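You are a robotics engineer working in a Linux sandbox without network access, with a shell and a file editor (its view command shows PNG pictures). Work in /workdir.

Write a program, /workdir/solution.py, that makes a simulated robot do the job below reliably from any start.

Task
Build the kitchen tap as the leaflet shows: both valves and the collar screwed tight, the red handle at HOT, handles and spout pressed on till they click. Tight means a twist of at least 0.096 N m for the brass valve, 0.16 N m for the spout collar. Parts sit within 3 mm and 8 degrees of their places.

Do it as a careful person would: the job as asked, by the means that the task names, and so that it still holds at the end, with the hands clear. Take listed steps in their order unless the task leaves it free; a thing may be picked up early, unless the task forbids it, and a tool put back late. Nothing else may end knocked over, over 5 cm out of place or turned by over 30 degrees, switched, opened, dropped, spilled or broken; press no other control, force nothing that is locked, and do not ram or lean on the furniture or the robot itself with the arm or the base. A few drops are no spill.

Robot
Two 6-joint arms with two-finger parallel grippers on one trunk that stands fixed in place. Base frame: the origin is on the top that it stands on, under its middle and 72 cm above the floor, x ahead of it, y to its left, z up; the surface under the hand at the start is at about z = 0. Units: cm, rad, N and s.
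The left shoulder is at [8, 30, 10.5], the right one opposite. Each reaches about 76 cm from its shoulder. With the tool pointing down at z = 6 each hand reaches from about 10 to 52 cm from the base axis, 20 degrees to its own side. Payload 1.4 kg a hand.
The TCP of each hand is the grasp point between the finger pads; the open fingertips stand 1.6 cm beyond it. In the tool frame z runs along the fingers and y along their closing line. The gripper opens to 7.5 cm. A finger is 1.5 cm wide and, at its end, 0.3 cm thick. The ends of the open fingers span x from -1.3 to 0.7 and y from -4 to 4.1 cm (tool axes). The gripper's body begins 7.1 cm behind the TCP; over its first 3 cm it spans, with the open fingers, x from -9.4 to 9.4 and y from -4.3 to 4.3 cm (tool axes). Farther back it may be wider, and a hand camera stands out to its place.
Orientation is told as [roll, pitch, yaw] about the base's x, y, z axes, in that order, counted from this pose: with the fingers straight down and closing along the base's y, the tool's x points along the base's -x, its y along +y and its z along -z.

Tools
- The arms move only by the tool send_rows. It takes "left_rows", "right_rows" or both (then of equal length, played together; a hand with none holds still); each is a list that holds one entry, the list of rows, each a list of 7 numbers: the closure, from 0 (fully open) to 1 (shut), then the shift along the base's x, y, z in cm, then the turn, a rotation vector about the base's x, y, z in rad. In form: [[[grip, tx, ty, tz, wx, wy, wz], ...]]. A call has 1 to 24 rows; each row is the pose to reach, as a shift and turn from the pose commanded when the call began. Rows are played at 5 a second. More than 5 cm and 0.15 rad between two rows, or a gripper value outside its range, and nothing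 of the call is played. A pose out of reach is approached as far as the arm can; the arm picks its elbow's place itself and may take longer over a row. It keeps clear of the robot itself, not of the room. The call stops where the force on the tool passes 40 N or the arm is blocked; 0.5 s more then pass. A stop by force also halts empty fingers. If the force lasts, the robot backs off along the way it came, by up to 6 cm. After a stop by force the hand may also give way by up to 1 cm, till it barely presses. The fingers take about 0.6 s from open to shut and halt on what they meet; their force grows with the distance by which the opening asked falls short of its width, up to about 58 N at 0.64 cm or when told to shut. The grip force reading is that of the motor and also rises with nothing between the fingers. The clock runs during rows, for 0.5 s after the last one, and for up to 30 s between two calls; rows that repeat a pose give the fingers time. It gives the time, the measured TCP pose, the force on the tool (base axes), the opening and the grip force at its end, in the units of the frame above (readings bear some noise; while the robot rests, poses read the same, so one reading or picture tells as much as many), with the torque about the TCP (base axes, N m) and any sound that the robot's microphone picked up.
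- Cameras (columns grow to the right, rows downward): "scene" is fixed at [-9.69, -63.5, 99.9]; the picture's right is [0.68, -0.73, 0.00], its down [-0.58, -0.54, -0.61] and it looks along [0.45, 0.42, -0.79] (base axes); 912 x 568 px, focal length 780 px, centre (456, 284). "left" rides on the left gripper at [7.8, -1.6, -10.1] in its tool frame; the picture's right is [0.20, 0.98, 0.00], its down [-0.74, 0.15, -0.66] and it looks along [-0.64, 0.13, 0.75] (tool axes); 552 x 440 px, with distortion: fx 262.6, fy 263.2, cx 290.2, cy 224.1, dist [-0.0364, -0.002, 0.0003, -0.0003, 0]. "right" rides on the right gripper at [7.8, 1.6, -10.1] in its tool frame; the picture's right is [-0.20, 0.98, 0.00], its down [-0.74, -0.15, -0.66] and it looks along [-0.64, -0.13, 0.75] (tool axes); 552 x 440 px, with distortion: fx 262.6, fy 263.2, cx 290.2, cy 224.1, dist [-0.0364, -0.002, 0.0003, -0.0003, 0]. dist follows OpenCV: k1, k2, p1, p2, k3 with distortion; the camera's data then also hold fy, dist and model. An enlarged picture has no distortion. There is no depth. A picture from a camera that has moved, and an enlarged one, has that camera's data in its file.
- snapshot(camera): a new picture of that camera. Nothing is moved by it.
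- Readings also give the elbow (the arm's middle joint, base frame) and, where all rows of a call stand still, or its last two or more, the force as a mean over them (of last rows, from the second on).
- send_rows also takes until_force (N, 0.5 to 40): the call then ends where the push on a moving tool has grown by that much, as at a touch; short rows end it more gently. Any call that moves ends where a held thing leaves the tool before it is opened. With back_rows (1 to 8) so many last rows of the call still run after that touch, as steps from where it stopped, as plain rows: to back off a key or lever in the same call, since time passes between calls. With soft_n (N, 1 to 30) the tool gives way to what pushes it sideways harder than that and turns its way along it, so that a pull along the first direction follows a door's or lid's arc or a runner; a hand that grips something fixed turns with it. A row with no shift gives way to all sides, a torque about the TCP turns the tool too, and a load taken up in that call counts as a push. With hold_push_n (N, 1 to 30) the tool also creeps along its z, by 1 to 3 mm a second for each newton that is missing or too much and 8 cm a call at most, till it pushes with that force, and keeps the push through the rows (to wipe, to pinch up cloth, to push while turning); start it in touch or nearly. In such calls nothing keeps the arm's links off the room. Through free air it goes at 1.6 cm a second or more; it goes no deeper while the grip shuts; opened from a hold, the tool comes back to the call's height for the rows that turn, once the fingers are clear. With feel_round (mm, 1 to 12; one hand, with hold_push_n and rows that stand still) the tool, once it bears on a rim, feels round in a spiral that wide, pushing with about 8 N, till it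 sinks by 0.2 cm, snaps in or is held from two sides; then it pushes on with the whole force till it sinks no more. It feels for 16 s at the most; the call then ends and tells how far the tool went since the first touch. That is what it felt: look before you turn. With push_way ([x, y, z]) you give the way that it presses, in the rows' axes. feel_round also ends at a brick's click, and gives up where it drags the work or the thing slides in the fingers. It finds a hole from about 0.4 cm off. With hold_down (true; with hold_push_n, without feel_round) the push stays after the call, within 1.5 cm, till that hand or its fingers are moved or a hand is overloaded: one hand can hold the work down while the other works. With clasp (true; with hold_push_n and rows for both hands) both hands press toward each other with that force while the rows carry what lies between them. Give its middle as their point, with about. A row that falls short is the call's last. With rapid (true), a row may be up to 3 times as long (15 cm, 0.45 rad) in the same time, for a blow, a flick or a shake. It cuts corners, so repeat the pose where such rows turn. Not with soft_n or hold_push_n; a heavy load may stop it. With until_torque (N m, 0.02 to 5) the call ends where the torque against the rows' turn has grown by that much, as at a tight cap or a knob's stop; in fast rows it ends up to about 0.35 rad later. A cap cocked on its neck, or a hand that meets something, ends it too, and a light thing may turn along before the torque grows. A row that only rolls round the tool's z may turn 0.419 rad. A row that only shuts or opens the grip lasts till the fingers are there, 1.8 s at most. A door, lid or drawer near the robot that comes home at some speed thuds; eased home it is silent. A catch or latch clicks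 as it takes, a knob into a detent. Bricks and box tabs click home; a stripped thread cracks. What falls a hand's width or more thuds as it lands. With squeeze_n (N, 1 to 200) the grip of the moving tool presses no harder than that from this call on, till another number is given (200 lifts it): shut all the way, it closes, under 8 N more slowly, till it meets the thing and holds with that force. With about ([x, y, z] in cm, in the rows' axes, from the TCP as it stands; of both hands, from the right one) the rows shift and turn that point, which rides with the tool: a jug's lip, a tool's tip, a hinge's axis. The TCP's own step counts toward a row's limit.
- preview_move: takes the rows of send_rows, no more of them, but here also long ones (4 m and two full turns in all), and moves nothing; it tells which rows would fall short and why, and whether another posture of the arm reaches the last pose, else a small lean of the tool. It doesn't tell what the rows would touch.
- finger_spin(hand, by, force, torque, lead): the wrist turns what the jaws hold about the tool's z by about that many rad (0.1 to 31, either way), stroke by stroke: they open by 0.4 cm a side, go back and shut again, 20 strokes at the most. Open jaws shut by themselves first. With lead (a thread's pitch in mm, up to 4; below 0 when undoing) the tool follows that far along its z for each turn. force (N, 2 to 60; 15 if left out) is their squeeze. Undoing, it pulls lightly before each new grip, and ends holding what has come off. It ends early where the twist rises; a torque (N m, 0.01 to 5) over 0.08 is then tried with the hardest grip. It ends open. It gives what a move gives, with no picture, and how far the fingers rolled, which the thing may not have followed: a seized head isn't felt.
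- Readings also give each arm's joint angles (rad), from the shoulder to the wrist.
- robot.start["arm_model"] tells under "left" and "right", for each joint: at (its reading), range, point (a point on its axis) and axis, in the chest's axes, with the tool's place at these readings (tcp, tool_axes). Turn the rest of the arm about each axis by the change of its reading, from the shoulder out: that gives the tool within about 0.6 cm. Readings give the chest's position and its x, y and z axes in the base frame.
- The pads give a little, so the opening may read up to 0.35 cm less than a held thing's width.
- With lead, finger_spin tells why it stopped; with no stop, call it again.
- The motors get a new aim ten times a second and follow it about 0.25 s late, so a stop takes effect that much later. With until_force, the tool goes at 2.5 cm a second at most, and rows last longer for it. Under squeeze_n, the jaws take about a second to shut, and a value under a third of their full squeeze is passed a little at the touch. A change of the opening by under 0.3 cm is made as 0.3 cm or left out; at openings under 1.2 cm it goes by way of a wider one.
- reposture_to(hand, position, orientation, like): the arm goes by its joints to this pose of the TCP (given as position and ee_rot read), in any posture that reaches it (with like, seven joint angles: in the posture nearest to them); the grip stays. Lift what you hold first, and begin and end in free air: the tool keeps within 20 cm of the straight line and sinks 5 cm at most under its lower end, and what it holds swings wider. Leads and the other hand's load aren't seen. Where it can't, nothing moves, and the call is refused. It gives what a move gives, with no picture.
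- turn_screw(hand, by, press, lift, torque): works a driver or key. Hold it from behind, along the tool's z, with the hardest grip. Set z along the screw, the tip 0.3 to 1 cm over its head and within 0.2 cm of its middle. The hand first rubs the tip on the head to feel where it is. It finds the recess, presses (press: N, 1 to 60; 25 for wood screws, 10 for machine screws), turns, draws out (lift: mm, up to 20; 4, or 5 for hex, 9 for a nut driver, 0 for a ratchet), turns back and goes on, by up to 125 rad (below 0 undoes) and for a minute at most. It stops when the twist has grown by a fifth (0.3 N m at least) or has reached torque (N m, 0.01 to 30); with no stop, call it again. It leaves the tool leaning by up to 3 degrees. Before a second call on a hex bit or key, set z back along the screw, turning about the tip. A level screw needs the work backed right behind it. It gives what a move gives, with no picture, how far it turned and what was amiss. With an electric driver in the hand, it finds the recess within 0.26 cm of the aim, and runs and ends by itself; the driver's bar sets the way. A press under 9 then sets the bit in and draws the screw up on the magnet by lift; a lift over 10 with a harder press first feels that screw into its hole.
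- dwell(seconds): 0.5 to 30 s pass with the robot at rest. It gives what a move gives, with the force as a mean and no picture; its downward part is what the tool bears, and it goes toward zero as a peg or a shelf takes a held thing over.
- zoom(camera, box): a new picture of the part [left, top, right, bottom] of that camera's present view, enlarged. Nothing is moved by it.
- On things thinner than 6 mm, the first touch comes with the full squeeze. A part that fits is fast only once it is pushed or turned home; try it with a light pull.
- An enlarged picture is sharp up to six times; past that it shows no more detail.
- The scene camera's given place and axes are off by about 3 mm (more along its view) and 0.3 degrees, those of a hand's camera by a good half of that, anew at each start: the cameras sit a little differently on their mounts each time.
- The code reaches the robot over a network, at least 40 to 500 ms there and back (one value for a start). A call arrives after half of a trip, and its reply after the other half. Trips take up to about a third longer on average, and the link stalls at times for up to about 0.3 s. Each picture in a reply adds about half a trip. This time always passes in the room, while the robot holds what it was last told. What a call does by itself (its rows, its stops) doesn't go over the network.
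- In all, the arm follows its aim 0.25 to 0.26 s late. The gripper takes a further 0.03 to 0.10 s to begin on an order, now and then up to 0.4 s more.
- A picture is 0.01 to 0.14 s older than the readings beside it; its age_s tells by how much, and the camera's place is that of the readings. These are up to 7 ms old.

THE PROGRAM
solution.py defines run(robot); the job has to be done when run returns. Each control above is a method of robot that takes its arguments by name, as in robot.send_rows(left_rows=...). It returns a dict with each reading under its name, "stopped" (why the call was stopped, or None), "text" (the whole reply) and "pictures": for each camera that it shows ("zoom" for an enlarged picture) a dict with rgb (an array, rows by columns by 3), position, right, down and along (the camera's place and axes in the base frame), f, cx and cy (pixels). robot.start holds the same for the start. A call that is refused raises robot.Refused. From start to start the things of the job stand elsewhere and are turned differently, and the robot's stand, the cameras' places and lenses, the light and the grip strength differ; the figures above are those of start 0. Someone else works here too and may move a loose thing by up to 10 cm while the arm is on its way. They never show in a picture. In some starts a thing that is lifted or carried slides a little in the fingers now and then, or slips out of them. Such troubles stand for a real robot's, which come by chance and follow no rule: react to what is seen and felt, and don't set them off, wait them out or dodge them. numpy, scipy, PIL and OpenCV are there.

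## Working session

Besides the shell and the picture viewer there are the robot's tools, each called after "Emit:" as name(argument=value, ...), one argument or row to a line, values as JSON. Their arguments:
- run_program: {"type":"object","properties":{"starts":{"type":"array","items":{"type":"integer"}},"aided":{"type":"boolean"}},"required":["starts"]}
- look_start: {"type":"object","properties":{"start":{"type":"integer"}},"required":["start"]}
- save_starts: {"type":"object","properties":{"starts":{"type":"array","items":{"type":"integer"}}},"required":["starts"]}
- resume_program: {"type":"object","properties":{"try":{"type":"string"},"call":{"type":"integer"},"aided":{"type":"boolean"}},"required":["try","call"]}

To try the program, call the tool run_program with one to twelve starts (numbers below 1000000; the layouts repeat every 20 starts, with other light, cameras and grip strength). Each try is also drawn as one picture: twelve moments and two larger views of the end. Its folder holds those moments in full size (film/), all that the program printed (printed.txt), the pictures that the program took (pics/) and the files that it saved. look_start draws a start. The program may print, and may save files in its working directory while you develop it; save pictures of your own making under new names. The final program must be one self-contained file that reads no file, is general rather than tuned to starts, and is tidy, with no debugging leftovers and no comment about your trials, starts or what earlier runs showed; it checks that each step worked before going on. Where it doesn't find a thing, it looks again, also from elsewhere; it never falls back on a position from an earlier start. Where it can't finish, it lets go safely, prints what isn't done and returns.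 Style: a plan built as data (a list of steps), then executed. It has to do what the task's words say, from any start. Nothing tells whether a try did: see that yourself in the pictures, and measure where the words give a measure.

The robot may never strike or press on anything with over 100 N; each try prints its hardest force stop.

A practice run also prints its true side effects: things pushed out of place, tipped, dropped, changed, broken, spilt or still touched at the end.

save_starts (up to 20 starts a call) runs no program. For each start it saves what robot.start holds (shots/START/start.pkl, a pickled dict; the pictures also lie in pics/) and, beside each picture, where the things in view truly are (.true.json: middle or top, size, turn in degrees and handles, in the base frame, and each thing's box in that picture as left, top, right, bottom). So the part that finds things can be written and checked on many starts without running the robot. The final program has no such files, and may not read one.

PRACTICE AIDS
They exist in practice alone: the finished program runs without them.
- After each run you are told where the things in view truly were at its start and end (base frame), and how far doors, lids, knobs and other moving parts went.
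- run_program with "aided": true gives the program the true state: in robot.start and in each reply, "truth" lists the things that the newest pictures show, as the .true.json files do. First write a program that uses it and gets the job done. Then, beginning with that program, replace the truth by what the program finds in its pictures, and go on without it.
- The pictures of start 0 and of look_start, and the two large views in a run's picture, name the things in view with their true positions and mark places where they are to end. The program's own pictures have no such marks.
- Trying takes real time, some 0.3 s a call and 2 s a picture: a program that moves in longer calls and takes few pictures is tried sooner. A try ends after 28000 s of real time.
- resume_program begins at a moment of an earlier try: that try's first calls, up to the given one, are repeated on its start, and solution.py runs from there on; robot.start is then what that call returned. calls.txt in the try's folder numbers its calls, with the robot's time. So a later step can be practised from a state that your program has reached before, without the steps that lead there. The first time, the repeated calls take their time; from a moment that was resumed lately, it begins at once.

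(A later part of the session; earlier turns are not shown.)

Emit:
run_program(
  starts=[32,33,34,35,36,37,38,39,40,41,42,43],
  aided=true,
)

```text
start 32: the program ran to its end; ended at 2227 s after 1045 calls; force stops 0; side effects: none; picture: runs/028_start32/film.png
truly, at the start (base frame, cm): valve shroud middle [24.0, -26.8, 2.1], turned -90.0 degrees; valve shroud middle [27.5, -33.2, 2.1], turned -90.0 degrees; flow limiter middle [25.0, -13.0, 1.8], turned -90.0 degrees; spout bush middle [25.0, -5.5, 2.6], turned -90.0 degrees; brass valve middle [35.5, 13.0, 3.9], turned -90.0 degrees; red tap handle middle [42.5, 19.7, 2.7], turned -90.0 degrees; brass valve middle [42.8, 13.0, 3.9], turned -90.0 degrees; blue tap handle middle [38.3, 25.7, 2.7], turned -90.0 degrees; spout collar middle [25.0, 2.0, 2.3], turned -90.0 degrees; swan neck spout middle [33.2, -27.0, 3.4], turned -125.0 degrees; tap leaflet middle [59.6, -43.7, 13.3], turned -90.0 degrees; tap body middle [36.5, -4.0, 6.0], turned -90.0 degrees; tap kit board middle [32.5, -4.0, 1.4], turned -90.0 degrees; vice jaw middle [41.4, 64.0, 9.3], slid to -0.2 (shut -0.2, open 5.5); worktop end piece middle [72.0, 45.0, 19.4], turned 0.0 degrees; vice handle middle [29.3, 64.0, 5.7], turned to 0.0 degrees (shut 0.0, open 4900.0)
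truly, at the end (base frame, cm): valve shroud middle [36.5, 4.6, 10.5], turned -99.0 degrees; valve shroud middle [36.5, -12.5, 10.5], turned -46.0 degrees; brass valve middle [36.6, -12.4, 10.1], turned -90.0 degrees; red tap handle middle [36.6, 4.6, 13.0], turned -115.0 degrees; brass valve middle [36.6, 4.6, 10.1], turned -91.0 degrees; blue tap handle middle [36.6, -12.4, 13.0], turned -137.0 degrees; spout collar middle [36.6, -3.9, 10.5], turned -83.0 degrees; swan neck spout middle [30.1, -4.0, 19.4], turned -89.0 degrees; orange t-shirt middle [7.7, -59.7, 4.4], its own corners (two of the hem, then the upper outer ends) [[-1.7, -60.5, 0.3], [8.7, -57.9, 0.2], [-0.4, -72.6, 1.2], [0.8, -53.8, 0.1]], the middle of its top edge [18.7, -62.9, 0.5], 12% lying open; vice jaw middle [41.4, 64.0, 9.3], slid to -0.2 (shut -0.2, open 5.5); tap leaflet middle [59.6, -43.7, 13.3], turned -90.0 degrees; tap body middle [36.6, -3.9, 6.0], turned -90.0 degrees; tap kit board middle [32.5, -4.0, 1.4], turned -90.0 degrees
truly, parts that move: vice jaw slides from -2 (shut) to 55 (open) mm: -2 at the start, -2 to -2 on the way, -2 at the end; vice handle turns from 0 (shut) to 4900 (open) degrees: 0 at the start, 0 to 0 on the way, 0 at the end
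LEFT []

start 33: the program ran to its end; ended at 2116 s after 1059 calls; force stops 0; side effects: none; picture: runs/028_start33/film.png
truly, at the start (base frame, cm): valve shroud middle [24.0, -26.8, 2.1], turned -90.0 degrees; valve shroud middle [27.5, -33.2, 2.1], turned -90.0 degrees; flow limiter middle [25.0, -13.0, 1.8], turned -90.0 degrees; spout bush middle [25.0, -5.5, 2.6], turned -90.0 degrees; brass valve middle [35.5, 13.0, 3.9], turned -90.0 degrees; red tap handle middle [42.5, 19.7, 2.7], turned -90.0 degrees; brass valve middle [42.8, 13.0, 3.9], turned -90.0 degrees; blue tap handle middle [38.3, 25.7, 2.7], turned -90.0 degrees; spout collar middle [25.0, 2.0, 2.3], turned -90.0 degrees; swan neck spout middle [33.2, -27.0, 3.4], turned -125.0 degrees; tap leaflet middle [59.0, -43.5, 13.3], turned -90.0 degrees; tap body middle [36.5, -4.0, 6.0], turned -90.0 degrees; tap kit board middle [32.5, -4.0, 1.4], turned -90.0 degrees; vice jaw middle [41.4, 64.0, 9.3], slid to -0.2 (shut -0.2, open 5.5); worktop end piece middle [72.0, 45.0, 19.4], turned 0.0 degrees; orange t-shirt middle [7.7, -59.7, 4.4], its own corners (two of the hem, then the upper outer ends) [[-1.7, -60.5, 0.3], [8.7, -57.9, 0.2], [-0.4, -72.6, 1.2], [0.8, -53.8, 0.1]], the middle of its top edge [18.7, -62.9, 0.5], 12% lying open
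truly, at the end (base frame, cm): valve shroud middle [36.5, 4.6, 10.5], turned -99.0 degrees; valve shroud middle [36.6, -12.4, 10.5], turned -51.0 degrees; brass valve middle [36.6, -12.4, 10.1], turned -91.0 degrees; red tap handle middle [36.6, 4.6, 13.0], turned -115.0 degrees; brass valve middle [36.6, 4.6, 10.1], turned -91.0 degrees; blue tap handle middle [36.6, -12.4, 13.0], turned -137.0 degrees; spout collar middle [36.6, -3.9, 10.5], turned -81.0 degrees; swan neck spout middle [30.1, -4.0, 19.4], turned -89.0 degrees; orange t-shirt middle [7.7, -59.7, 4.4], its own corners (two of the hem, then the upper outer ends) [[-1.7, -60.5, 0.3], [8.7, -57.9, 0.2], [-0.4, -72.6, 1.2], [0.8, -53.8, 0.1]], the middle of its top edge [18.7, -62.9, 0.5], 12% lying open; vice jaw middle [41.4, 64.0, 9.3], slid to -0.2 (shut -0.2, open 5.5); tap leaflet middle [59.0, -43.5, 13.3], turned -90.0 degrees; tap body middle [36.6, -3.9, 6.0], turned -90.0 degrees; tap kit board middle [32.5, -4.0, 1.4], turned -90.0 degrees
truly, parts that move: vice jaw slides from -2 (shut) to 55 (open) mm: -2 at the start, -2 to -2 on the way, -2 at the end
LEFT []

start 34: the program ran to its end; ended at 2444 s after 1064 calls; force stops 0; side effects: none; picture: runs/028_start34/film.png
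truly, at the start (base frame, cm): valve shroud middle [24.0, -26.8, 2.1], turned -90.0 degrees; valve shroud middle [27.5, -33.2, 2.1], turned -90.0 degrees; brass valve middle [35.5, 13.0, 3.9], turned -90.0 degrees; red tap handle middle [42.5, 19.7, 2.7], turned -90.0 degrees; brass valve middle [42.8, 13.0, 3.9], turned -90.0 degrees; blue tap handle middle [38.3, 25.7, 2.7], turned -90.0 degrees; spout collar middle [25.0, 2.0, 2.3], turned -90.0 degrees; swan neck spout middle [33.2, -27.0, 3.4], turned -125.0 degrees; tap leaflet middle [59.4, -45.5, 13.3], turned -87.0 degrees; tap body middle [36.5, -4.0, 6.0], turned -90.0 degrees; tap kit board middle [32.5, -4.0, 1.4], turned -90.0 degrees; vice jaw middle [41.4, 64.0, 9.3], slid to -0.2 (shut -0.2, open 5.5); worktop end piece middle [72.0, 45.0, 19.4], turned 0.0 degrees; orange t-shirt middle [7.7, -59.7, 4.4], its own corners (two of the hem, then the upper outer ends) [[-1.7, -60.5, 0.3], [8.7, -57.9, 0.2], [-0.4, -72.6, 1.2], [0.8, -53.8, 0.1]], the middle of its top edge [18.7, -62.9, 0.5], 12% lying open
truly, at the end (base frame, cm): valve shroud middle [36.5, 4.4, 10.5], turned -95.0 degrees; valve shroud middle [36.5, -12.6, 10.5], turned -60.0 degrees; brass valve middle [36.5, -12.6, 10.1], turned -90.0 degrees; red tap handle middle [36.5, 4.4, 13.0], turned -114.0 degrees; brass valve middle [36.5, 4.4, 10.1], turned -92.0 degrees; blue tap handle middle [36.5, -12.6, 13.0], turned -134.0 degrees; spout collar middle [36.5, -4.1, 10.5], turned -121.0 degrees; swan neck spout middle [30.1, -4.2, 19.4], turned -89.0 degrees; vice handle middle [29.3, 64.0, 5.7], turned to 0.0 degrees (shut 0.0, open 4900.0); orange t-shirt middle [7.7, -59.7, 4.4], its own corners (two of the hem, then the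 upper outer ends) [[-1.7, -60.5, 0.3], [8.7, -57.9, 0.2], [-0.4, -72.6, 1.2], [0.8, -53.8, 0.1]], the middle of its top edge [18.7, -62.9, 0.5], 12% lying open; vice jaw middle [41.4, 64.0, 9.3], slid to -0.2 (shut -0.2, open 5.5); tap leaflet middle [59.4, -45.5, 13.3], turned -87.0 degrees; tap body middle [36.5, -4.1, 6.0], turned -90.0 degrees; tap kit board middle [32.5, -4.0, 1.4], turned -90.0 degrees
truly, parts that move: vice jaw slides from -2 (shut) to 55 (open) mm: -2 at the start, -2 to -2 on the way, -2 at the end; vice handle turns from 0 (shut) to 4900 (open) degrees: 0 at the start, 0 to 0 on the way, 0 at the end
LEFT []

start 35: the program ran to its end; ended at 2233 s after 1017 calls; force stops 0; side effects: none; picture: runs/028_start35/film.png
truly, at the start (base frame, cm): valve shroud middle [24.0, -26.8, 2.1], turned -90.0 degrees; valve shroud middle [27.5, -33.2, 2.1], turned -90.0 degrees; spout bush middle [25.0, -5.5, 2.6], turned -90.0 degrees; brass valve middle [35.5, 13.0, 3.9], turned -90.0 degrees; red tap handle middle [42.5, 19.7, 2.7], turned -90.0 degrees; brass valve middle [42.8, 13.0, 3.9], turned -90.0 degrees; blue tap handle middle [38.3, 25.7, 2.7], turned -90.0 degrees; spout collar middle [25.0, 2.0, 2.3], turned -90.0 degrees; swan neck spout middle [33.2, -27.0, 3.4], turned -125.0 degrees; tap leaflet middle [59.5, -45.8, 13.3], turned -85.0 degrees; tap body middle [36.5, -4.0, 6.0], turned -90.0 degrees; tap kit board middle [32.5, -4.0, 1.4], turned -90.0 degrees; vice jaw middle [41.4, 64.0, 9.3], slid to -0.2 (shut -0.2, open 5.5); worktop end piece middle [72.0, 45.0, 19.4], turned 0.0 degrees; vice handle middle [29.3, 64.0, 5.7], turned to 0.0 degrees (shut 0.0, open 4900.0); orange t-shirt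 middle [7.7, -59.7, 4.4], its own corners (two of the hem, then the upper outer ends) [[-1.7, -60.5, 0.3], [8.7, -57.9, 0.2], [-0.4, -72.6, 1.2], [0.8, -53.8, 0.1]], the middle of its top edge [18.7, -62.9, 0.5], 12% lying open
truly, at the end (base frame, cm): valve shroud middle [36.8, 4.3, 10.5], turned -8.0 degrees; valve shroud middle [36.7, -12.6, 10.5], turned -50.0 degrees; brass valve middle [36.7, -12.7, 10.1], turned -91.0 degrees; red tap handle middle [36.8, 4.3, 13.0], turned -114.0 degrees; brass valve middle [36.8, 4.3, 10.1], turned -91.0 degrees; blue tap handle middle [36.7, -12.7, 13.0], turned -135.0 degrees; spout collar middle [36.8, -4.2, 10.5], turned -82.0 degrees; swan neck spout middle [30.3, -4.2, 19.4], turned -90.0 degrees; vice handle middle [29.3, 64.0, 5.7], turned to 0.0 degrees (shut 0.0, open 4900.0); orange t-shirt middle [7.7, -59.7, 4.4], its own corners (two of the hem, then the upper outer ends) [[-1.7, -60.5, 0.3], [8.7, -57.9, 0.2], [-0.4, -72.6, 1.2], [0.8, -53.8, 0.1]], the middle of its top edge [18.7, -62.9, 0.5], 12% lying open; vice jaw middle [41.4, 64.0, 9.3], slid to -0.2 (shut -0.2, open 5.5); tap leaflet middle [59.5, -45.8, 13.3], turned -85.0 degrees; tap body middle [36.8, -4.2, 6.0], turned -90.0 degrees; tap kit board middle [32.7, -4.1, 1.4], turned -90.0 degrees
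truly, parts that move: vice jaw slides from -2 (shut) to 55 (open) mm: -2 at the start, -2 to -2 on the way, -2 at the end; vice handle turns from 0 (shut) to 4900 (open) degrees: 0 at the start, 0 to 0 on the way, 0 at the end
LEFT []

start 36: the program ran to its end; ended at 2097 s after 1034 calls; force stops 0; side effects: none; picture: runs/028_start36/film.png
truly, at the start (base frame, cm): valve shroud middle [24.0, -26.8, 2.1], turned -90.0 degrees; valve shroud middle [27.5, -33.2, 2.1], turned -90.0 degrees; flow limiter middle [25.0, -13.0, 1.8], turned -90.0 degrees; spout bush middle [25.0, -5.5, 2.6], turned -90.0 degrees; brass valve middle [35.5, 13.0, 3.9], turned -90.0 degrees; red tap handle middle [42.5, 19.7, 2.7], turned -90.0 degrees; brass valve middle [42.8, 13.0, 3.9], turned -90.0 degrees; blue tap handle middle [38.3, 25.7, 2.7], turned -90.0 degrees; spout collar middle [25.0, 2.0, 2.3], turned -90.0 degrees; swan neck spout middle [33.2, -27.0, 3.4], turned -125.0 degrees; tap leaflet middle [61.5, -43.9, 13.3], turned -90.0 degrees; tap body middle [36.5, -4.0, 6.0], turned -90.0 degrees; tap kit board middle [32.5, -4.0, 1.4], turned -90.0 degrees; vice jaw middle [41.4, 64.0, 9.3], slid to -0.2 (shut -0.2, open 5.5); worktop end piece middle [72.0, 45.0, 19.4], turned 0.0 degrees; orange t-shirt middle [7.7, -59.7, 4.4], its own corners (two of the hem, then the upper outer ends) [[-1.7, -60.5, 0.3], [8.7, -57.9, 0.2], [-0.4, -72.6, 1.2], [0.8, -53.8, 0.1]], the middle of its top edge [18.7, -62.9, 0.5], 12% lying open
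truly, at the end (base frame, cm): valve shroud middle [36.5, 4.4, 10.5], turned -96.0 degrees; valve shroud middle [36.6, -12.6, 10.5], turned -49.0 degrees; brass valve middle [36.6, -12.6, 10.1], turned -90.0 degrees; red tap handle middle [36.6, 4.4, 13.0], turned -114.0 degrees; brass valve middle [36.6, 4.4, 10.1], turned -90.0 degrees; blue tap handle middle [36.6, -12.6, 13.0], turned -135.0 degrees; spout collar middle [36.6, -4.1, 10.5], turned -79.0 degrees; swan neck spout middle [30.1, -4.1, 19.4], turned -89.0 degrees; orange t-shirt middle [7.7, -59.7, 4.4], its own corners (two of the hem, then the upper outer ends) [[-1.7, -60.5, 0.3], [8.7, -57.9, 0.2], [-0.4, -72.6, 1.2], [0.8, -53.8, 0.1]], the middle of its top edge [18.7, -62.9, 0.5], 12% lying open; vice jaw middle [41.4, 64.0, 9.3], slid to -0.2 (shut -0.2, open 5.5); tap leaflet middle [61.5, -43.9, 13.3], turned -90.0 degrees; tap body middle [36.6, -4.1, 6.0], turned -90.0 degrees; tap kit board middle [32.5, -4.0, 1.4], turned -90.0 degrees
truly, parts that move: vice jaw slides from -2 (shut) to 55 (open) mm: -2 at the start, -2 to -2 on the way, -2 at the end
LEFT []

start 37: the program ran to its end; ended at 2375 s after 1019 calls; force stops 0; side effects: none; picture: runs/028_start37/film.png
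truly, at the start (base frame, cm): valve shroud middle [24.0, -26.8, 2.1], turned -90.0 degrees; valve shroud middle [27.5, -33.2, 2.1], turned -90.0 degrees; flow limiter middle [25.0, -13.0, 1.8], turned -90.0 degrees; spout bush middle [25.0, -5.5, 2.6], turned -90.0 degrees; brass valve middle [35.5, 13.0, 3.9], turned -90.0 degrees; red tap handle middle [42.5, 19.7, 2.7], turned -90.0 degrees; brass valve middle [42.8, 13.0, 3.9], turned -90.0 degrees; blue tap handle middle [38.3, 25.7, 2.7], turned -90.0 degrees; spout collar middle [25.0, 2.0, 2.3], turned -90.0 degrees; swan neck spout middle [33.2, -27.0, 3.4], turned -125.0 degrees; tap leaflet middle [60.6, -44.5, 13.3], turned -87.0 degrees; tap body middle [36.5, -4.0, 6.0], turned -90.0 degrees; tap kit board middle [32.5, -4.0, 1.4], turned -90.0 degrees; vice jaw middle [41.4, 64.0, 9.3], slid to -0.2 (shut -0.2, open 5.5); worktop end piece middle [72.0, 45.0, 19.4], turned 0.0 degrees; vice handle middle [29.3, 64.0, 5.7], turned to 0.0 degrees (shut 0.0, open 4900.0)
truly, at the end (base frame, cm): valve shroud middle [36.5, 4.6, 10.5], turned -97.0 degrees; valve shroud middle [36.5, -12.5, 10.5], turned -50.0 degrees; brass valve middle [36.5, -12.4, 10.1], turned -90.0 degrees; red tap handle middle [36.6, 4.6, 13.0], turned -114.0 degrees; brass valve middle [36.6, 4.6, 10.1], turned -90.0 degrees; blue tap handle middle [36.5, -12.4, 13.0], turned -136.0 degrees; spout collar middle [36.6, -3.9, 10.5], turned -139.0 degrees; swan neck spout middle [30.1, -4.1, 19.4], turned -89.0 degrees; vice handle middle [29.3, 64.0, 5.7], turned to 0.0 degrees (shut 0.0, open 4900.0); vice jaw middle [41.4, 64.0, 9.3], slid to -0.2 (shut -0.2, open 5.5); orange t-shirt middle [7.7, -59.7, 4.4], its own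 corners (two of the hem, then the upper outer ends) [[-1.7, -60.5, 0.3], [8.7, -57.9, 0.2], [-0.4, -72.6, 1.2], [0.8, -53.8, 0.1]], the middle of its top edge [18.7, -62.9, 0.5], 12% lying open; tap leaflet middle [60.6, -44.5, 13.3], turned -87.0 degrees; tap body middle [36.6, -3.9, 6.0], turned -90.0 degrees; tap kit board middle [32.5, -4.0, 1.4], turned -90.0 degrees
truly, parts that move: vice jaw slides from -2 (shut) to 55 (open) mm: -2 at the start, -2 to -2 on the way, -2 at the end; vice handle turns from 0 (shut) to 4900 (open) degrees: 0 at the start, 0 to 0 on the way, 0 at the end
LEFT []

start 38: the program ran to its end; ended at 2068 s after 988 calls; force stops 0; side effects: none; picture: runs/028_start38/film.png
truly, at the start (base frame, cm): valve shroud middle [24.0, -26.8, 2.1], turned -90.0 degrees; valve shroud middle [27.5, -33.2, 2.1], turned -90.0 degrees; flow limiter middle [25.0, -13.0, 1.8], turned -90.0 degrees; spout bush middle [25.0, -5.5, 2.6], turned -90.0 degrees; brass valve middle [35.5, 13.0, 3.9], turned -90.0 degrees; red tap handle middle [42.5, 19.7, 2.7], turned -90.0 degrees; brass valve middle [42.8, 13.0, 3.9], turned -90.0 degrees; blue tap handle middle [38.3, 25.7, 2.7], turned -90.0 degrees; spout collar middle [25.0, 2.0, 2.3], turned -90.0 degrees; swan neck spout middle [33.2, -27.0, 3.4], turned -125.0 degrees; tap leaflet middle [58.0, -43.9, 13.3], turned -90.0 degrees; tap body middle [36.5, -4.0, 6.0], turned -90.0 degrees; tap kit board middle [32.5, -4.0, 1.4], turned -90.0 degrees; vice jaw middle [41.4, 64.0, 9.3], slid to -0.2 (shut -0.2, open 5.5); worktop end piece middle [72.0, 45.0, 19.4], turned 0.0 degrees; vice handle middle [29.3, 64.0, 5.7], turned to 0.0 degrees (shut 0.0, open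 4900.0)
truly, at the end (base frame, cm): valve shroud middle [36.5, 4.4, 10.5], turned -6.0 degrees; valve shroud middle [36.4, -12.6, 10.5], turned -49.0 degrees; brass valve middle [36.5, -12.5, 10.1], turned -91.0 degrees; red tap handle middle [36.5, 4.5, 13.0], turned -115.0 degrees; brass valve middle [36.5, 4.5, 10.1], turned -91.0 degrees; blue tap handle middle [36.5, -12.5, 13.0], turned -135.0 degrees; spout collar middle [36.5, -4.0, 10.5], turned -125.0 degrees; swan neck spout middle [30.1, -4.1, 19.4], turned -90.0 degrees; vice handle middle [29.3, 64.0, 5.7], turned to 0.0 degrees (shut 0.0, open 4900.0); orange t-shirt middle [7.7, -59.7, 4.4], its own corners (two of the hem, then the upper outer ends) [[-1.7, -60.5, 0.3], [8.7, -57.9, 0.2], [-0.4, -72.6, 1.2], [0.8, -53.8, 0.1]], the middle of its top edge [18.7, -62.9, 0.5], 12% lying open; vice jaw middle [41.4, 64.0, 9.3], slid to -0.2 (shut -0.2, open 5.5); tap leaflet middle [58.0, -43.9, 13.3], turned -90.0 degrees; tap body middle [36.5, -4.0, 6.0], turned -90.0 degrees; tap kit board middle [32.5, -4.0, 1.4], turned -90.0 degrees
truly, parts that move: vice jaw slides from -2 (shut) to 55 (open) mm: -2 at the start, -2 to -2 on the way, -2 at the end; vice handle turns from 0 (shut) to 4900 (open) degrees: 0 at the start, 0 to 0 on the way, 0 at the end
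LEFT []

start 39: the program ran to its end; ended at 3059 s after 1162 calls; force stops 0; side effects: none; picture: runs/028_start39/film.png
truly, at the start (base frame, cm): valve shroud middle [24.0, -26.8, 2.1], turned -90.0 degrees; valve shroud middle [27.5, -33.2, 2.1], turned -90.0 degrees; flow limiter middle [25.0, -13.0, 1.8], turned -90.0 degrees; spout bush middle [25.0, -5.5, 2.6], turned -90.0 degrees; brass valve middle [35.5, 13.0, 3.9], turned -90.0 degrees; red tap handle middle [42.5, 19.7, 2.7], turned -90.0 degrees; brass valve middle [42.8, 13.0, 3.9], turned -90.0 degrees; blue tap handle middle [38.3, 25.7, 2.7], turned -90.0 degrees; spout collar middle [25.0, 2.0, 2.3], turned -90.0 degrees; swan neck spout middle [33.2, -27.0, 3.4], turned -125.0 degrees; tap leaflet middle [58.4, -44.3, 13.3], turned -91.0 degrees; tap body middle [36.5, -4.0, 6.0], turned -90.0 degrees; tap kit board middle [32.5, -4.0, 1.4], turned -90.0 degrees; vice jaw middle [41.4, 64.0, 9.3], slid to -0.2 (shut -0.2, open 5.5); worktop end piece middle [72.0, 45.0, 19.4], turned 0.0 degrees; orange t-shirt middle [7.7, -59.7, 4.4], its own corners (two of the hem, then the upper outer ends) [[-1.7, -60.5, 0.3], [8.7, -57.9, 0.2], [-0.4, -72.6, 1.2], [0.8, -53.8, 0.1]], the middle of its top edge [18.7, -62.9, 0.5], 12% lying open
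truly, at the end (base frame, cm): valve shroud middle [36.6, 4.5, 10.5], turned -97.0 degrees; valve shroud middle [36.6, -12.5, 10.5], turned -50.0 degrees; brass valve middle [36.5, -12.4, 10.1], turned -90.0 degrees; red tap handle middle [36.6, 4.6, 13.0], turned -114.0 degrees; brass valve middle [36.6, 4.6, 10.1], turned -91.0 degrees; blue tap handle middle [36.5, -12.4, 13.0], turned -139.0 degrees; spout collar middle [36.5, -3.9, 10.5], turned -139.0 degrees; swan neck spout middle [30.1, -3.9, 19.4], turned -90.0 degrees; orange t-shirt middle [7.7, -59.7, 4.4], its own corners (two of the hem, then the upper outer ends) [[-1.7, -60.5, 0.3], [8.7, -57.9, 0.2], [-0.4, -72.6, 1.2], [0.8, -53.8, 0.1]], the middle of its top edge [18.7, -62.9, 0.5], 12% lying open; vice jaw middle [41.4, 64.0, 9.3], slid to -0.2 (shut -0.2, open 5.5); tap leaflet middle [58.4, -44.3, 13.3], turned -91.0 degrees; tap body middle [36.5, -3.9, 6.0], turned -90.0 degrees; tap kit board middle [32.5, -4.0, 1.4], turned -90.0 degrees
truly, parts that move: vice jaw slides from -2 (shut) to 55 (open) mm: -2 at the start, -2 to -2 on the way, -2 at the end; vice handle turns from 0 (shut) to 4900 (open) degrees: 0 at the start, 0 to 0 on the way, 0 at the end
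!!!! trouble Trouble('the right camera does not find the tap') ['perform:1597', 'put:1400', 'line_up:1344', 'cross_check:1257', 'get_bearings:1089']
!!!! trouble Trouble('the spout is not where it was') ['perform:1597', 'put:1395', 'take:1328', 'locate:1211']
LEFT []

start 40: the program ran to its end; ended at 2295 s after 1071 calls; force stops 0; side effects: none; picture: runs/028_start40/film.png
truly, at the start (base frame, cm): valve shroud middle [24.0, -26.8, 2.1], turned -90.0 degrees; valve shroud middle [27.5, -33.2, 2.1], turned -90.0 degrees; flow limiter middle [25.0, -13.0, 1.8], turned -90.0 degrees; spout bush middle [25.0, -5.5, 2.6], turned -90.0 degrees; brass valve middle [35.5, 13.0, 3.9], turned -90.0 degrees; red tap handle middle [42.5, 19.7, 2.7], turned -90.0 degrees; brass valve middle [42.8, 13.0, 3.9], turned -90.0 degrees; blue tap handle middle [38.3, 25.7, 2.7], turned -90.0 degrees; spout collar middle [25.0, 2.0, 2.3], turned -90.0 degrees; swan neck spout middle [33.2, -27.0, 3.4], turned -125.0 degrees; tap leaflet middle [60.2, -45.4, 13.3], turned -90.0 degrees; tap body middle [36.5, -4.0, 6.0], turned -90.0 degrees; tap kit board middle [32.5, -4.0, 1.4], turned -90.0 degrees; vice jaw middle [41.4, 64.0, 9.3], slid to -0.2 (shut -0.2, open 5.5); worktop end piece middle [72.0, 45.0, 19.4], turned 0.0 degrees; vice handle middle [29.3, 64.0, 5.7], turned to 0.0 degrees (shut 0.0, open 4900.0)
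truly, at the end (base frame, cm): valve shroud middle [36.4, 4.6, 10.5], turned -6.0 degrees; valve shroud middle [36.4, -12.4, 10.5], turned -50.0 degrees; brass valve middle [36.5, -12.4, 10.1], turned -90.0 degrees; red tap handle middle [36.5, 4.6, 13.0], turned -113.0 degrees; brass valve middle [36.5, 4.6, 10.1], turned -91.0 degrees; blue tap handle middle [36.5, -12.4, 13.0], turned -137.0 degrees; spout collar middle [36.5, -3.9, 10.5], turned -107.0 degrees; swan neck spout middle [30.0, -3.9, 19.4], turned -90.0 degrees; vice handle middle [29.3, 64.0, 5.7], turned to 0.0 degrees (shut 0.0, open 4900.0); orange t-shirt middle [7.7, -59.7, 4.4], its own corners (two of the hem, then the upper outer ends) [[-1.7, -60.5, 0.3], [8.7, -57.9, 0.2], [-0.4, -72.6, 1.2], [0.8, -53.8, 0.1]], the middle of its top edge [18.7, -62.9, 0.5], 12% lying open; vice jaw middle [41.4, 64.0, 9.3], slid to -0.2 (shut -0.2, open 5.5); tap leaflet middle [60.2, -45.4, 13.3], turned -90.0 degrees; tap body middle [36.5, -3.9, 6.0], turned -90.0 degrees; tap kit board middle [32.5, -4.0, 1.4], turned -90.0 degrees
truly, parts that move: vice jaw slides from -2 (shut) to 55 (open) mm: -2 at the start, -2 to -2 on the way, -2 at the end; vice handle turns from 0 (shut) to 4900 (open) degrees: 0 at the start, 0 to 0 on the way, 0 at the end
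!!!! trouble Trouble('the collar is not where it was') ['perform:1597', 'put:1395', 'take:1326', 'locate:1211']
LEFT []

start 41: the program ran to its end; ended at 2207 s after 1038 calls; force stops 0; side effects: none; picture: runs/028_start41/film.png
truly, at the start (base frame, cm): valve shroud middle [24.0, -26.8, 2.1], turned -90.0 degrees; valve shroud middle [27.5, -33.2, 2.1], turned -90.0 degrees; spout bush middle [25.0, -5.5, 2.6], turned -90.0 degrees; brass valve middle [35.5, 13.0, 3.9], turned -90.0 degrees; red tap handle middle [42.5, 19.7, 2.7], turned -90.0 degrees; brass valve middle [42.8, 13.0, 3.9], turned -90.0 degrees; blue tap handle middle [38.3, 25.7, 2.7], turned -90.0 degrees; spout collar middle [25.0, 2.0, 2.3], turned -90.0 degrees; swan neck spout middle [33.2, -27.0, 3.4], turned -125.0 degrees; tap leaflet middle [59.2, -45.4, 13.3], turned -86.0 degrees; tap body middle [36.5, -4.0, 6.0], turned -90.0 degrees; tap kit board middle [32.5, -4.0, 1.4], turned -90.0 degrees; vice jaw middle [41.4, 64.0, 9.3], slid to -0.2 (shut -0.2, open 5.5); worktop end piece middle [72.0, 45.0, 19.4], turned 0.0 degrees; vice handle middle [29.3, 64.0, 5.7], turned to 0.0 degrees (shut 0.0, open 4900.0)
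truly, at the end (base frame, cm): valve shroud middle [36.6, 4.4, 10.5], turned -95.0 degrees; valve shroud middle [36.6, -12.6, 10.5], turned -50.0 degrees; brass valve middle [36.5, -12.5, 10.1], turned -90.0 degrees; red tap handle middle [36.6, 4.5, 13.0], turned -114.0 degrees; brass valve middle [36.6, 4.5, 10.1], turned -91.0 degrees; blue tap handle middle [36.5, -12.5, 13.0], turned -135.0 degrees; spout collar middle [36.6, -4.0, 10.5], turned -123.0 degrees; swan neck spout middle [30.1, -4.1, 19.4], turned -89.0 degrees; orange t-shirt middle [7.7, -59.7, 4.4], its own corners (two of the hem, then the upper outer ends) [[-1.7, -60.5, 0.3], [8.7, -57.9, 0.2], [-0.4, -72.6, 1.2], [0.8, -53.8, 0.1]], the middle of its top edge [18.7, -62.9, 0.5], 12% lying open; vice handle middle [29.3, 64.0, 5.7], turned to 0.0 degrees (shut 0.0, open 4900.0); tap leaflet middle [59.2, -45.4, 13.3], turned -86.0 degrees; vice jaw middle [41.4, 64.0, 9.3], slid to -0.2 (shut -0.2, open 5.5); tap body middle [36.6, -4.0, 6.0], turned -90.0 degrees; tap kit board middle [32.5, -4.0, 1.4], turned -90.0 degrees
truly, parts that move: vice jaw slides from -2 (shut) to 55 (open) mm: -2 at the start, -2 to -2 on the way, -2 at the end; vice handle turns from 0 (shut) to 4900 (open) degrees: 0 at the start, 0 to 0 on the way, 0 at the end
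LEFT []

start 42: the program ran to its end; ended at 2360 s after 990 calls; force stops 0; side effects: none; picture: runs/028_start42/film.png
truly, at the start (base frame, cm): valve shroud middle [24.0, -26.8, 2.1], turned -90.0 degrees; valve shroud middle [27.5, -33.2, 2.1], turned -90.0 degrees; flow limiter middle [25.0, -13.0, 1.8], turned -90.0 degrees; spout bush middle [25.0, -5.5, 2.6], turned -90.0 degrees; brass valve middle [35.5, 13.0, 3.9], turned -90.0 degrees; red tap handle middle [42.5, 19.7, 2.7], turned -90.0 degrees; brass valve middle [42.8, 13.0, 3.9], turned -90.0 degrees; blue tap handle middle [38.3, 25.7, 2.7], turned -90.0 degrees; spout collar middle [25.0, 2.0, 2.3], turned -90.0 degrees; swan neck spout middle [33.2, -27.0, 3.4], turned -125.0 degrees; tap leaflet middle [60.0, -44.3, 13.3], turned -88.0 degrees; tap body middle [36.5, -4.0, 6.0], turned -90.0 degrees; tap kit board middle [32.5, -4.0, 1.4], turned -90.0 degrees; vice jaw middle [41.4, 64.0, 9.3], slid to -0.2 (shut -0.2, open 5.5); worktop end piece middle [72.0, 45.0, 19.4], turned 0.0 degrees; vice handle middle [29.3, 64.0, 5.7], turned to 0.0 degrees (shut 0.0, open 4900.0)
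truly, at the end (base frame, cm): valve shroud middle [36.6, 4.5, 10.5], turned -98.0 degrees; valve shroud middle [36.5, -12.5, 10.5], turned -46.0 degrees; brass valve middle [36.5, -12.5, 10.1], turned -90.0 degrees; red tap handle middle [36.6, 4.5, 13.0], turned -114.0 degrees; brass valve middle [36.6, 4.5, 10.1], turned -91.0 degrees; blue tap handle middle [36.5, -12.5, 13.0], turned -135.0 degrees; spout collar middle [36.5, -4.0, 10.5], turned -119.0 degrees; swan neck spout middle [30.1, -4.0, 19.4], turned -90.0 degrees; vice handle middle [29.3, 64.0, 5.7], turned to 0.0 degrees (shut 0.0, open 4900.0); orange t-shirt middle [7.7, -59.7, 4.4], its own corners (two of the hem, then the upper outer ends) [[-1.7, -60.5, 0.3], [8.7, -57.9, 0.2], [-0.4, -72.6, 1.2], [0.8, -53.8, 0.1]], the middle of its top edge [18.7, -62.9, 0.5], 12% lying open; vice jaw middle [41.4, 64.0, 9.3], slid to -0.2 (shut -0.2, open 5.5); tap leaflet middle [60.0, -44.3, 13.3], turned -88.0 degrees; tap body middle [36.5, -4.0, 6.0], turned -90.0 degrees; tap kit board middle [32.5, -4.0, 1.4], turned -90.0 degrees
truly, parts that move: vice jaw slides from -2 (shut) to 55 (open) mm: -2 at the start, -2 to -2 on the way, -2 at the end; vice handle turns from 0 (shut) to 4900 (open) degrees: 0 at the start, 0 to 0 on the way, 0 at the end
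!!!! trouble Trouble('the collar is not where it was') ['perform:1597', 'put:1395', 'take:1326', 'locate:1211']
LEFT []

start 43: the program ran to its end; ended at 2159 s after 1030 calls; force stops 0; side effects: none; picture: runs/028_start43/film.png
truly, at the start (base frame, cm): valve shroud middle [24.0, -26.8, 2.1], turned -90.0 degrees; valve shroud middle [27.5, -33.2, 2.1], turned -90.0 degrees; flow limiter middle [25.0, -13.0, 1.8], turned -90.0 degrees; spout bush middle [25.0, -5.5, 2.6], turned -90.0 degrees; brass valve middle [35.5, 13.0, 3.9], turned -90.0 degrees; red tap handle middle [42.5, 19.7, 2.7], turned -90.0 degrees; brass valve middle [42.8, 13.0, 3.9], turned -90.0 degrees; blue tap handle middle [38.3, 25.7, 2.7], turned -90.0 degrees; spout collar middle [25.0, 2.0, 2.3], turned -90.0 degrees; swan neck spout middle [33.2, -27.0, 3.4], turned -125.0 degrees; tap leaflet middle [59.9, -43.7, 13.3], turned -93.0 degrees; tap body middle [36.5, -4.0, 6.0], turned -90.0 degrees; tap kit board middle [32.5, -4.0, 1.4], turned -90.0 degrees; vice jaw middle [41.4, 64.0, 9.3], slid to -0.2 (shut -0.2, open 5.5); worktop end piece middle [72.0, 45.0, 19.4], turned 0.0 degrees; orange t-shirt middle [7.7, -59.7, 4.4], its own corners (two of the hem, then the upper outer ends) [[-1.7, -60.5, 0.3], [8.7, -57.9, 0.2], [-0.4, -72.6, 1.2], [0.8, -53.8, 0.1]], the middle of its top edge [18.7, -62.9, 0.5], 12% lying open
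truly, at the end (base frame, cm): valve shroud middle [36.5, 4.5, 10.5], turned -99.0 degrees; valve shroud middle [36.5, -12.5, 10.5], turned -51.0 degrees; brass valve middle [36.6, -12.5, 10.1], turned -91.0 degrees; red tap handle middle [36.6, 4.5, 13.0], turned -111.0 degrees; brass valve middle [36.6, 4.5, 10.1], turned -91.0 degrees; blue tap handle middle [36.6, -12.5, 13.0], turned -137.0 degrees; spout collar middle [36.6, -4.0, 10.5], turned -124.0 degrees; swan neck spout middle [30.1, -4.1, 19.4], turned -89.0 degrees; orange t-shirt middle [7.7, -59.7, 4.4], its own corners (two of the hem, then the upper outer ends) [[-1.7, -60.5, 0.3], [8.7, -57.9, 0.2], [-0.4, -72.6, 1.2], [0.8, -53.8, 0.1]], the middle of its top edge [18.7, -62.9, 0.5], 12% lying open; vice jaw middle [41.4, 64.0, 9.3], slid to -0.2 (shut -0.2, open 5.5); tap leaflet middle [59.9, -43.7, 13.3], turned -93.0 degrees; tap body middle [36.6, -4.0, 6.0], turned -90.0 degrees; tap kit board middle [32.5, -4.0, 1.4], turned -90.0 degrees
truly, parts that move: vice jaw slides from -2 (shut) to 55 (open) mm: -2 at the start, -2 to -2 on the way, -2 at the end
!!!! trouble Trouble('the red handle is not where it was') ['perform:1597', 'put:1395', 'take:1326', 'locate:1211']
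LEFT []
```

```bash
cd /workdir; ls; wc -l src/*; cat mk.sh; cat body.py; cat src/70_plan.py
```

```text
__pycache__
body.py
dev
mk.sh
pics
runs
shots
solution.py
src
start0
tmp
  168 src/10_geometry.py
  201 src/20_shapes.py
  213 src/30_vision.py
   99 src/35_search.py
  195 src/40_hand.py
  381 src/50_bench.py
  386 src/60_job.py
   58 src/70_plan.py
 1701 total
#!/bin/bash
# mk.sh [run mark]
cd /workdir
python3 - "$@" <<'P' > tmp/resume.py
import sys,glob,pickle,base64
if len(sys.argv)>1:
    d=sorted(glob.glob(f'runs/{sys.argv[1]}*'))[-1]; c,b=pickle.load(open(d+'/dbg.pkl','rb'))['marks'][sys.argv[2]]
    print('RESUME =',(sys.argv[2],c,base64.b64encode(b).decode())); print('resume',d,'call',c,file=sys.stderr)
else: print('RESUME = None')
P
cat src/*.py tmp/resume.py dev/hooks.py body.py > solution.py; python3 -m py_compile solution.py && date
def run(robot):
    dev_run(robot, 10, 4)


# ---------------------------------------------------------------- the plan

@dataclass(frozen=True)
class Step:
    """One part is put into its socket and then finished by a skill with its settings."""
    kind: str
    socket: str
    finish: object
    settings: tuple = ()

    def __str__(self):
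        return f"{self.kind} at {self.socket}"


PLAN = [
    Step("valve", "COLD", Job.screw, (0.18, 3.2 * DEG)),
    Step("valve", "HOT", Job.screw, (0.18, 3.2 * DEG)),
    Step("shroud", "HOT", Job.check_seated),
    Step("shroud", "COLD", Job.check_seated),
    Step("red handle", "HOT", Job.press, (0.55, 0.0, True)),
    Step("blue handle", "COLD", Job.press, (0.55, 0.0, True)),
    Step("limiter", "middle", Job.check_sunk),
    Step("bush", "middle", Job.press, (0.05, 1.0, False)),
    Step("collar", "middle", Job.screw, (0.15, 3.8 * DEG)),
    Step("spout", "middle", Job.swivel_and_press),
]
ATTEMPTS = 6


def execute(job, plan, troubles):
    """Works through the plan. Gives the steps that are not done."""
    kinds = [step.kind for step in plan]
    for index, step in enumerate(plan):
        for attempt in range(ATTEMPTS):
            try:
                if attempt:
                    job.free_hands()
                    job.review(step, thorough=attempt % 2 == 0)
                job.perform(step, kinds)
                break
            except troubles as trouble:
                print(f"{step}: {trouble}")
        else:
            return plan[index:]
    return []


def run(robot):
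    job, troubles, left = Job(robot), (Trouble, robot.Refused), PLAN
    try:
        job.prepare()
        left = execute(job, PLAN, troubles)
        job.free_hands()
    except troubles as trouble:
        print(f"Stopped: {trouble}")
    print("Not done: " + "; ".join(map(str, left)) if left else "The tap is built.")
```

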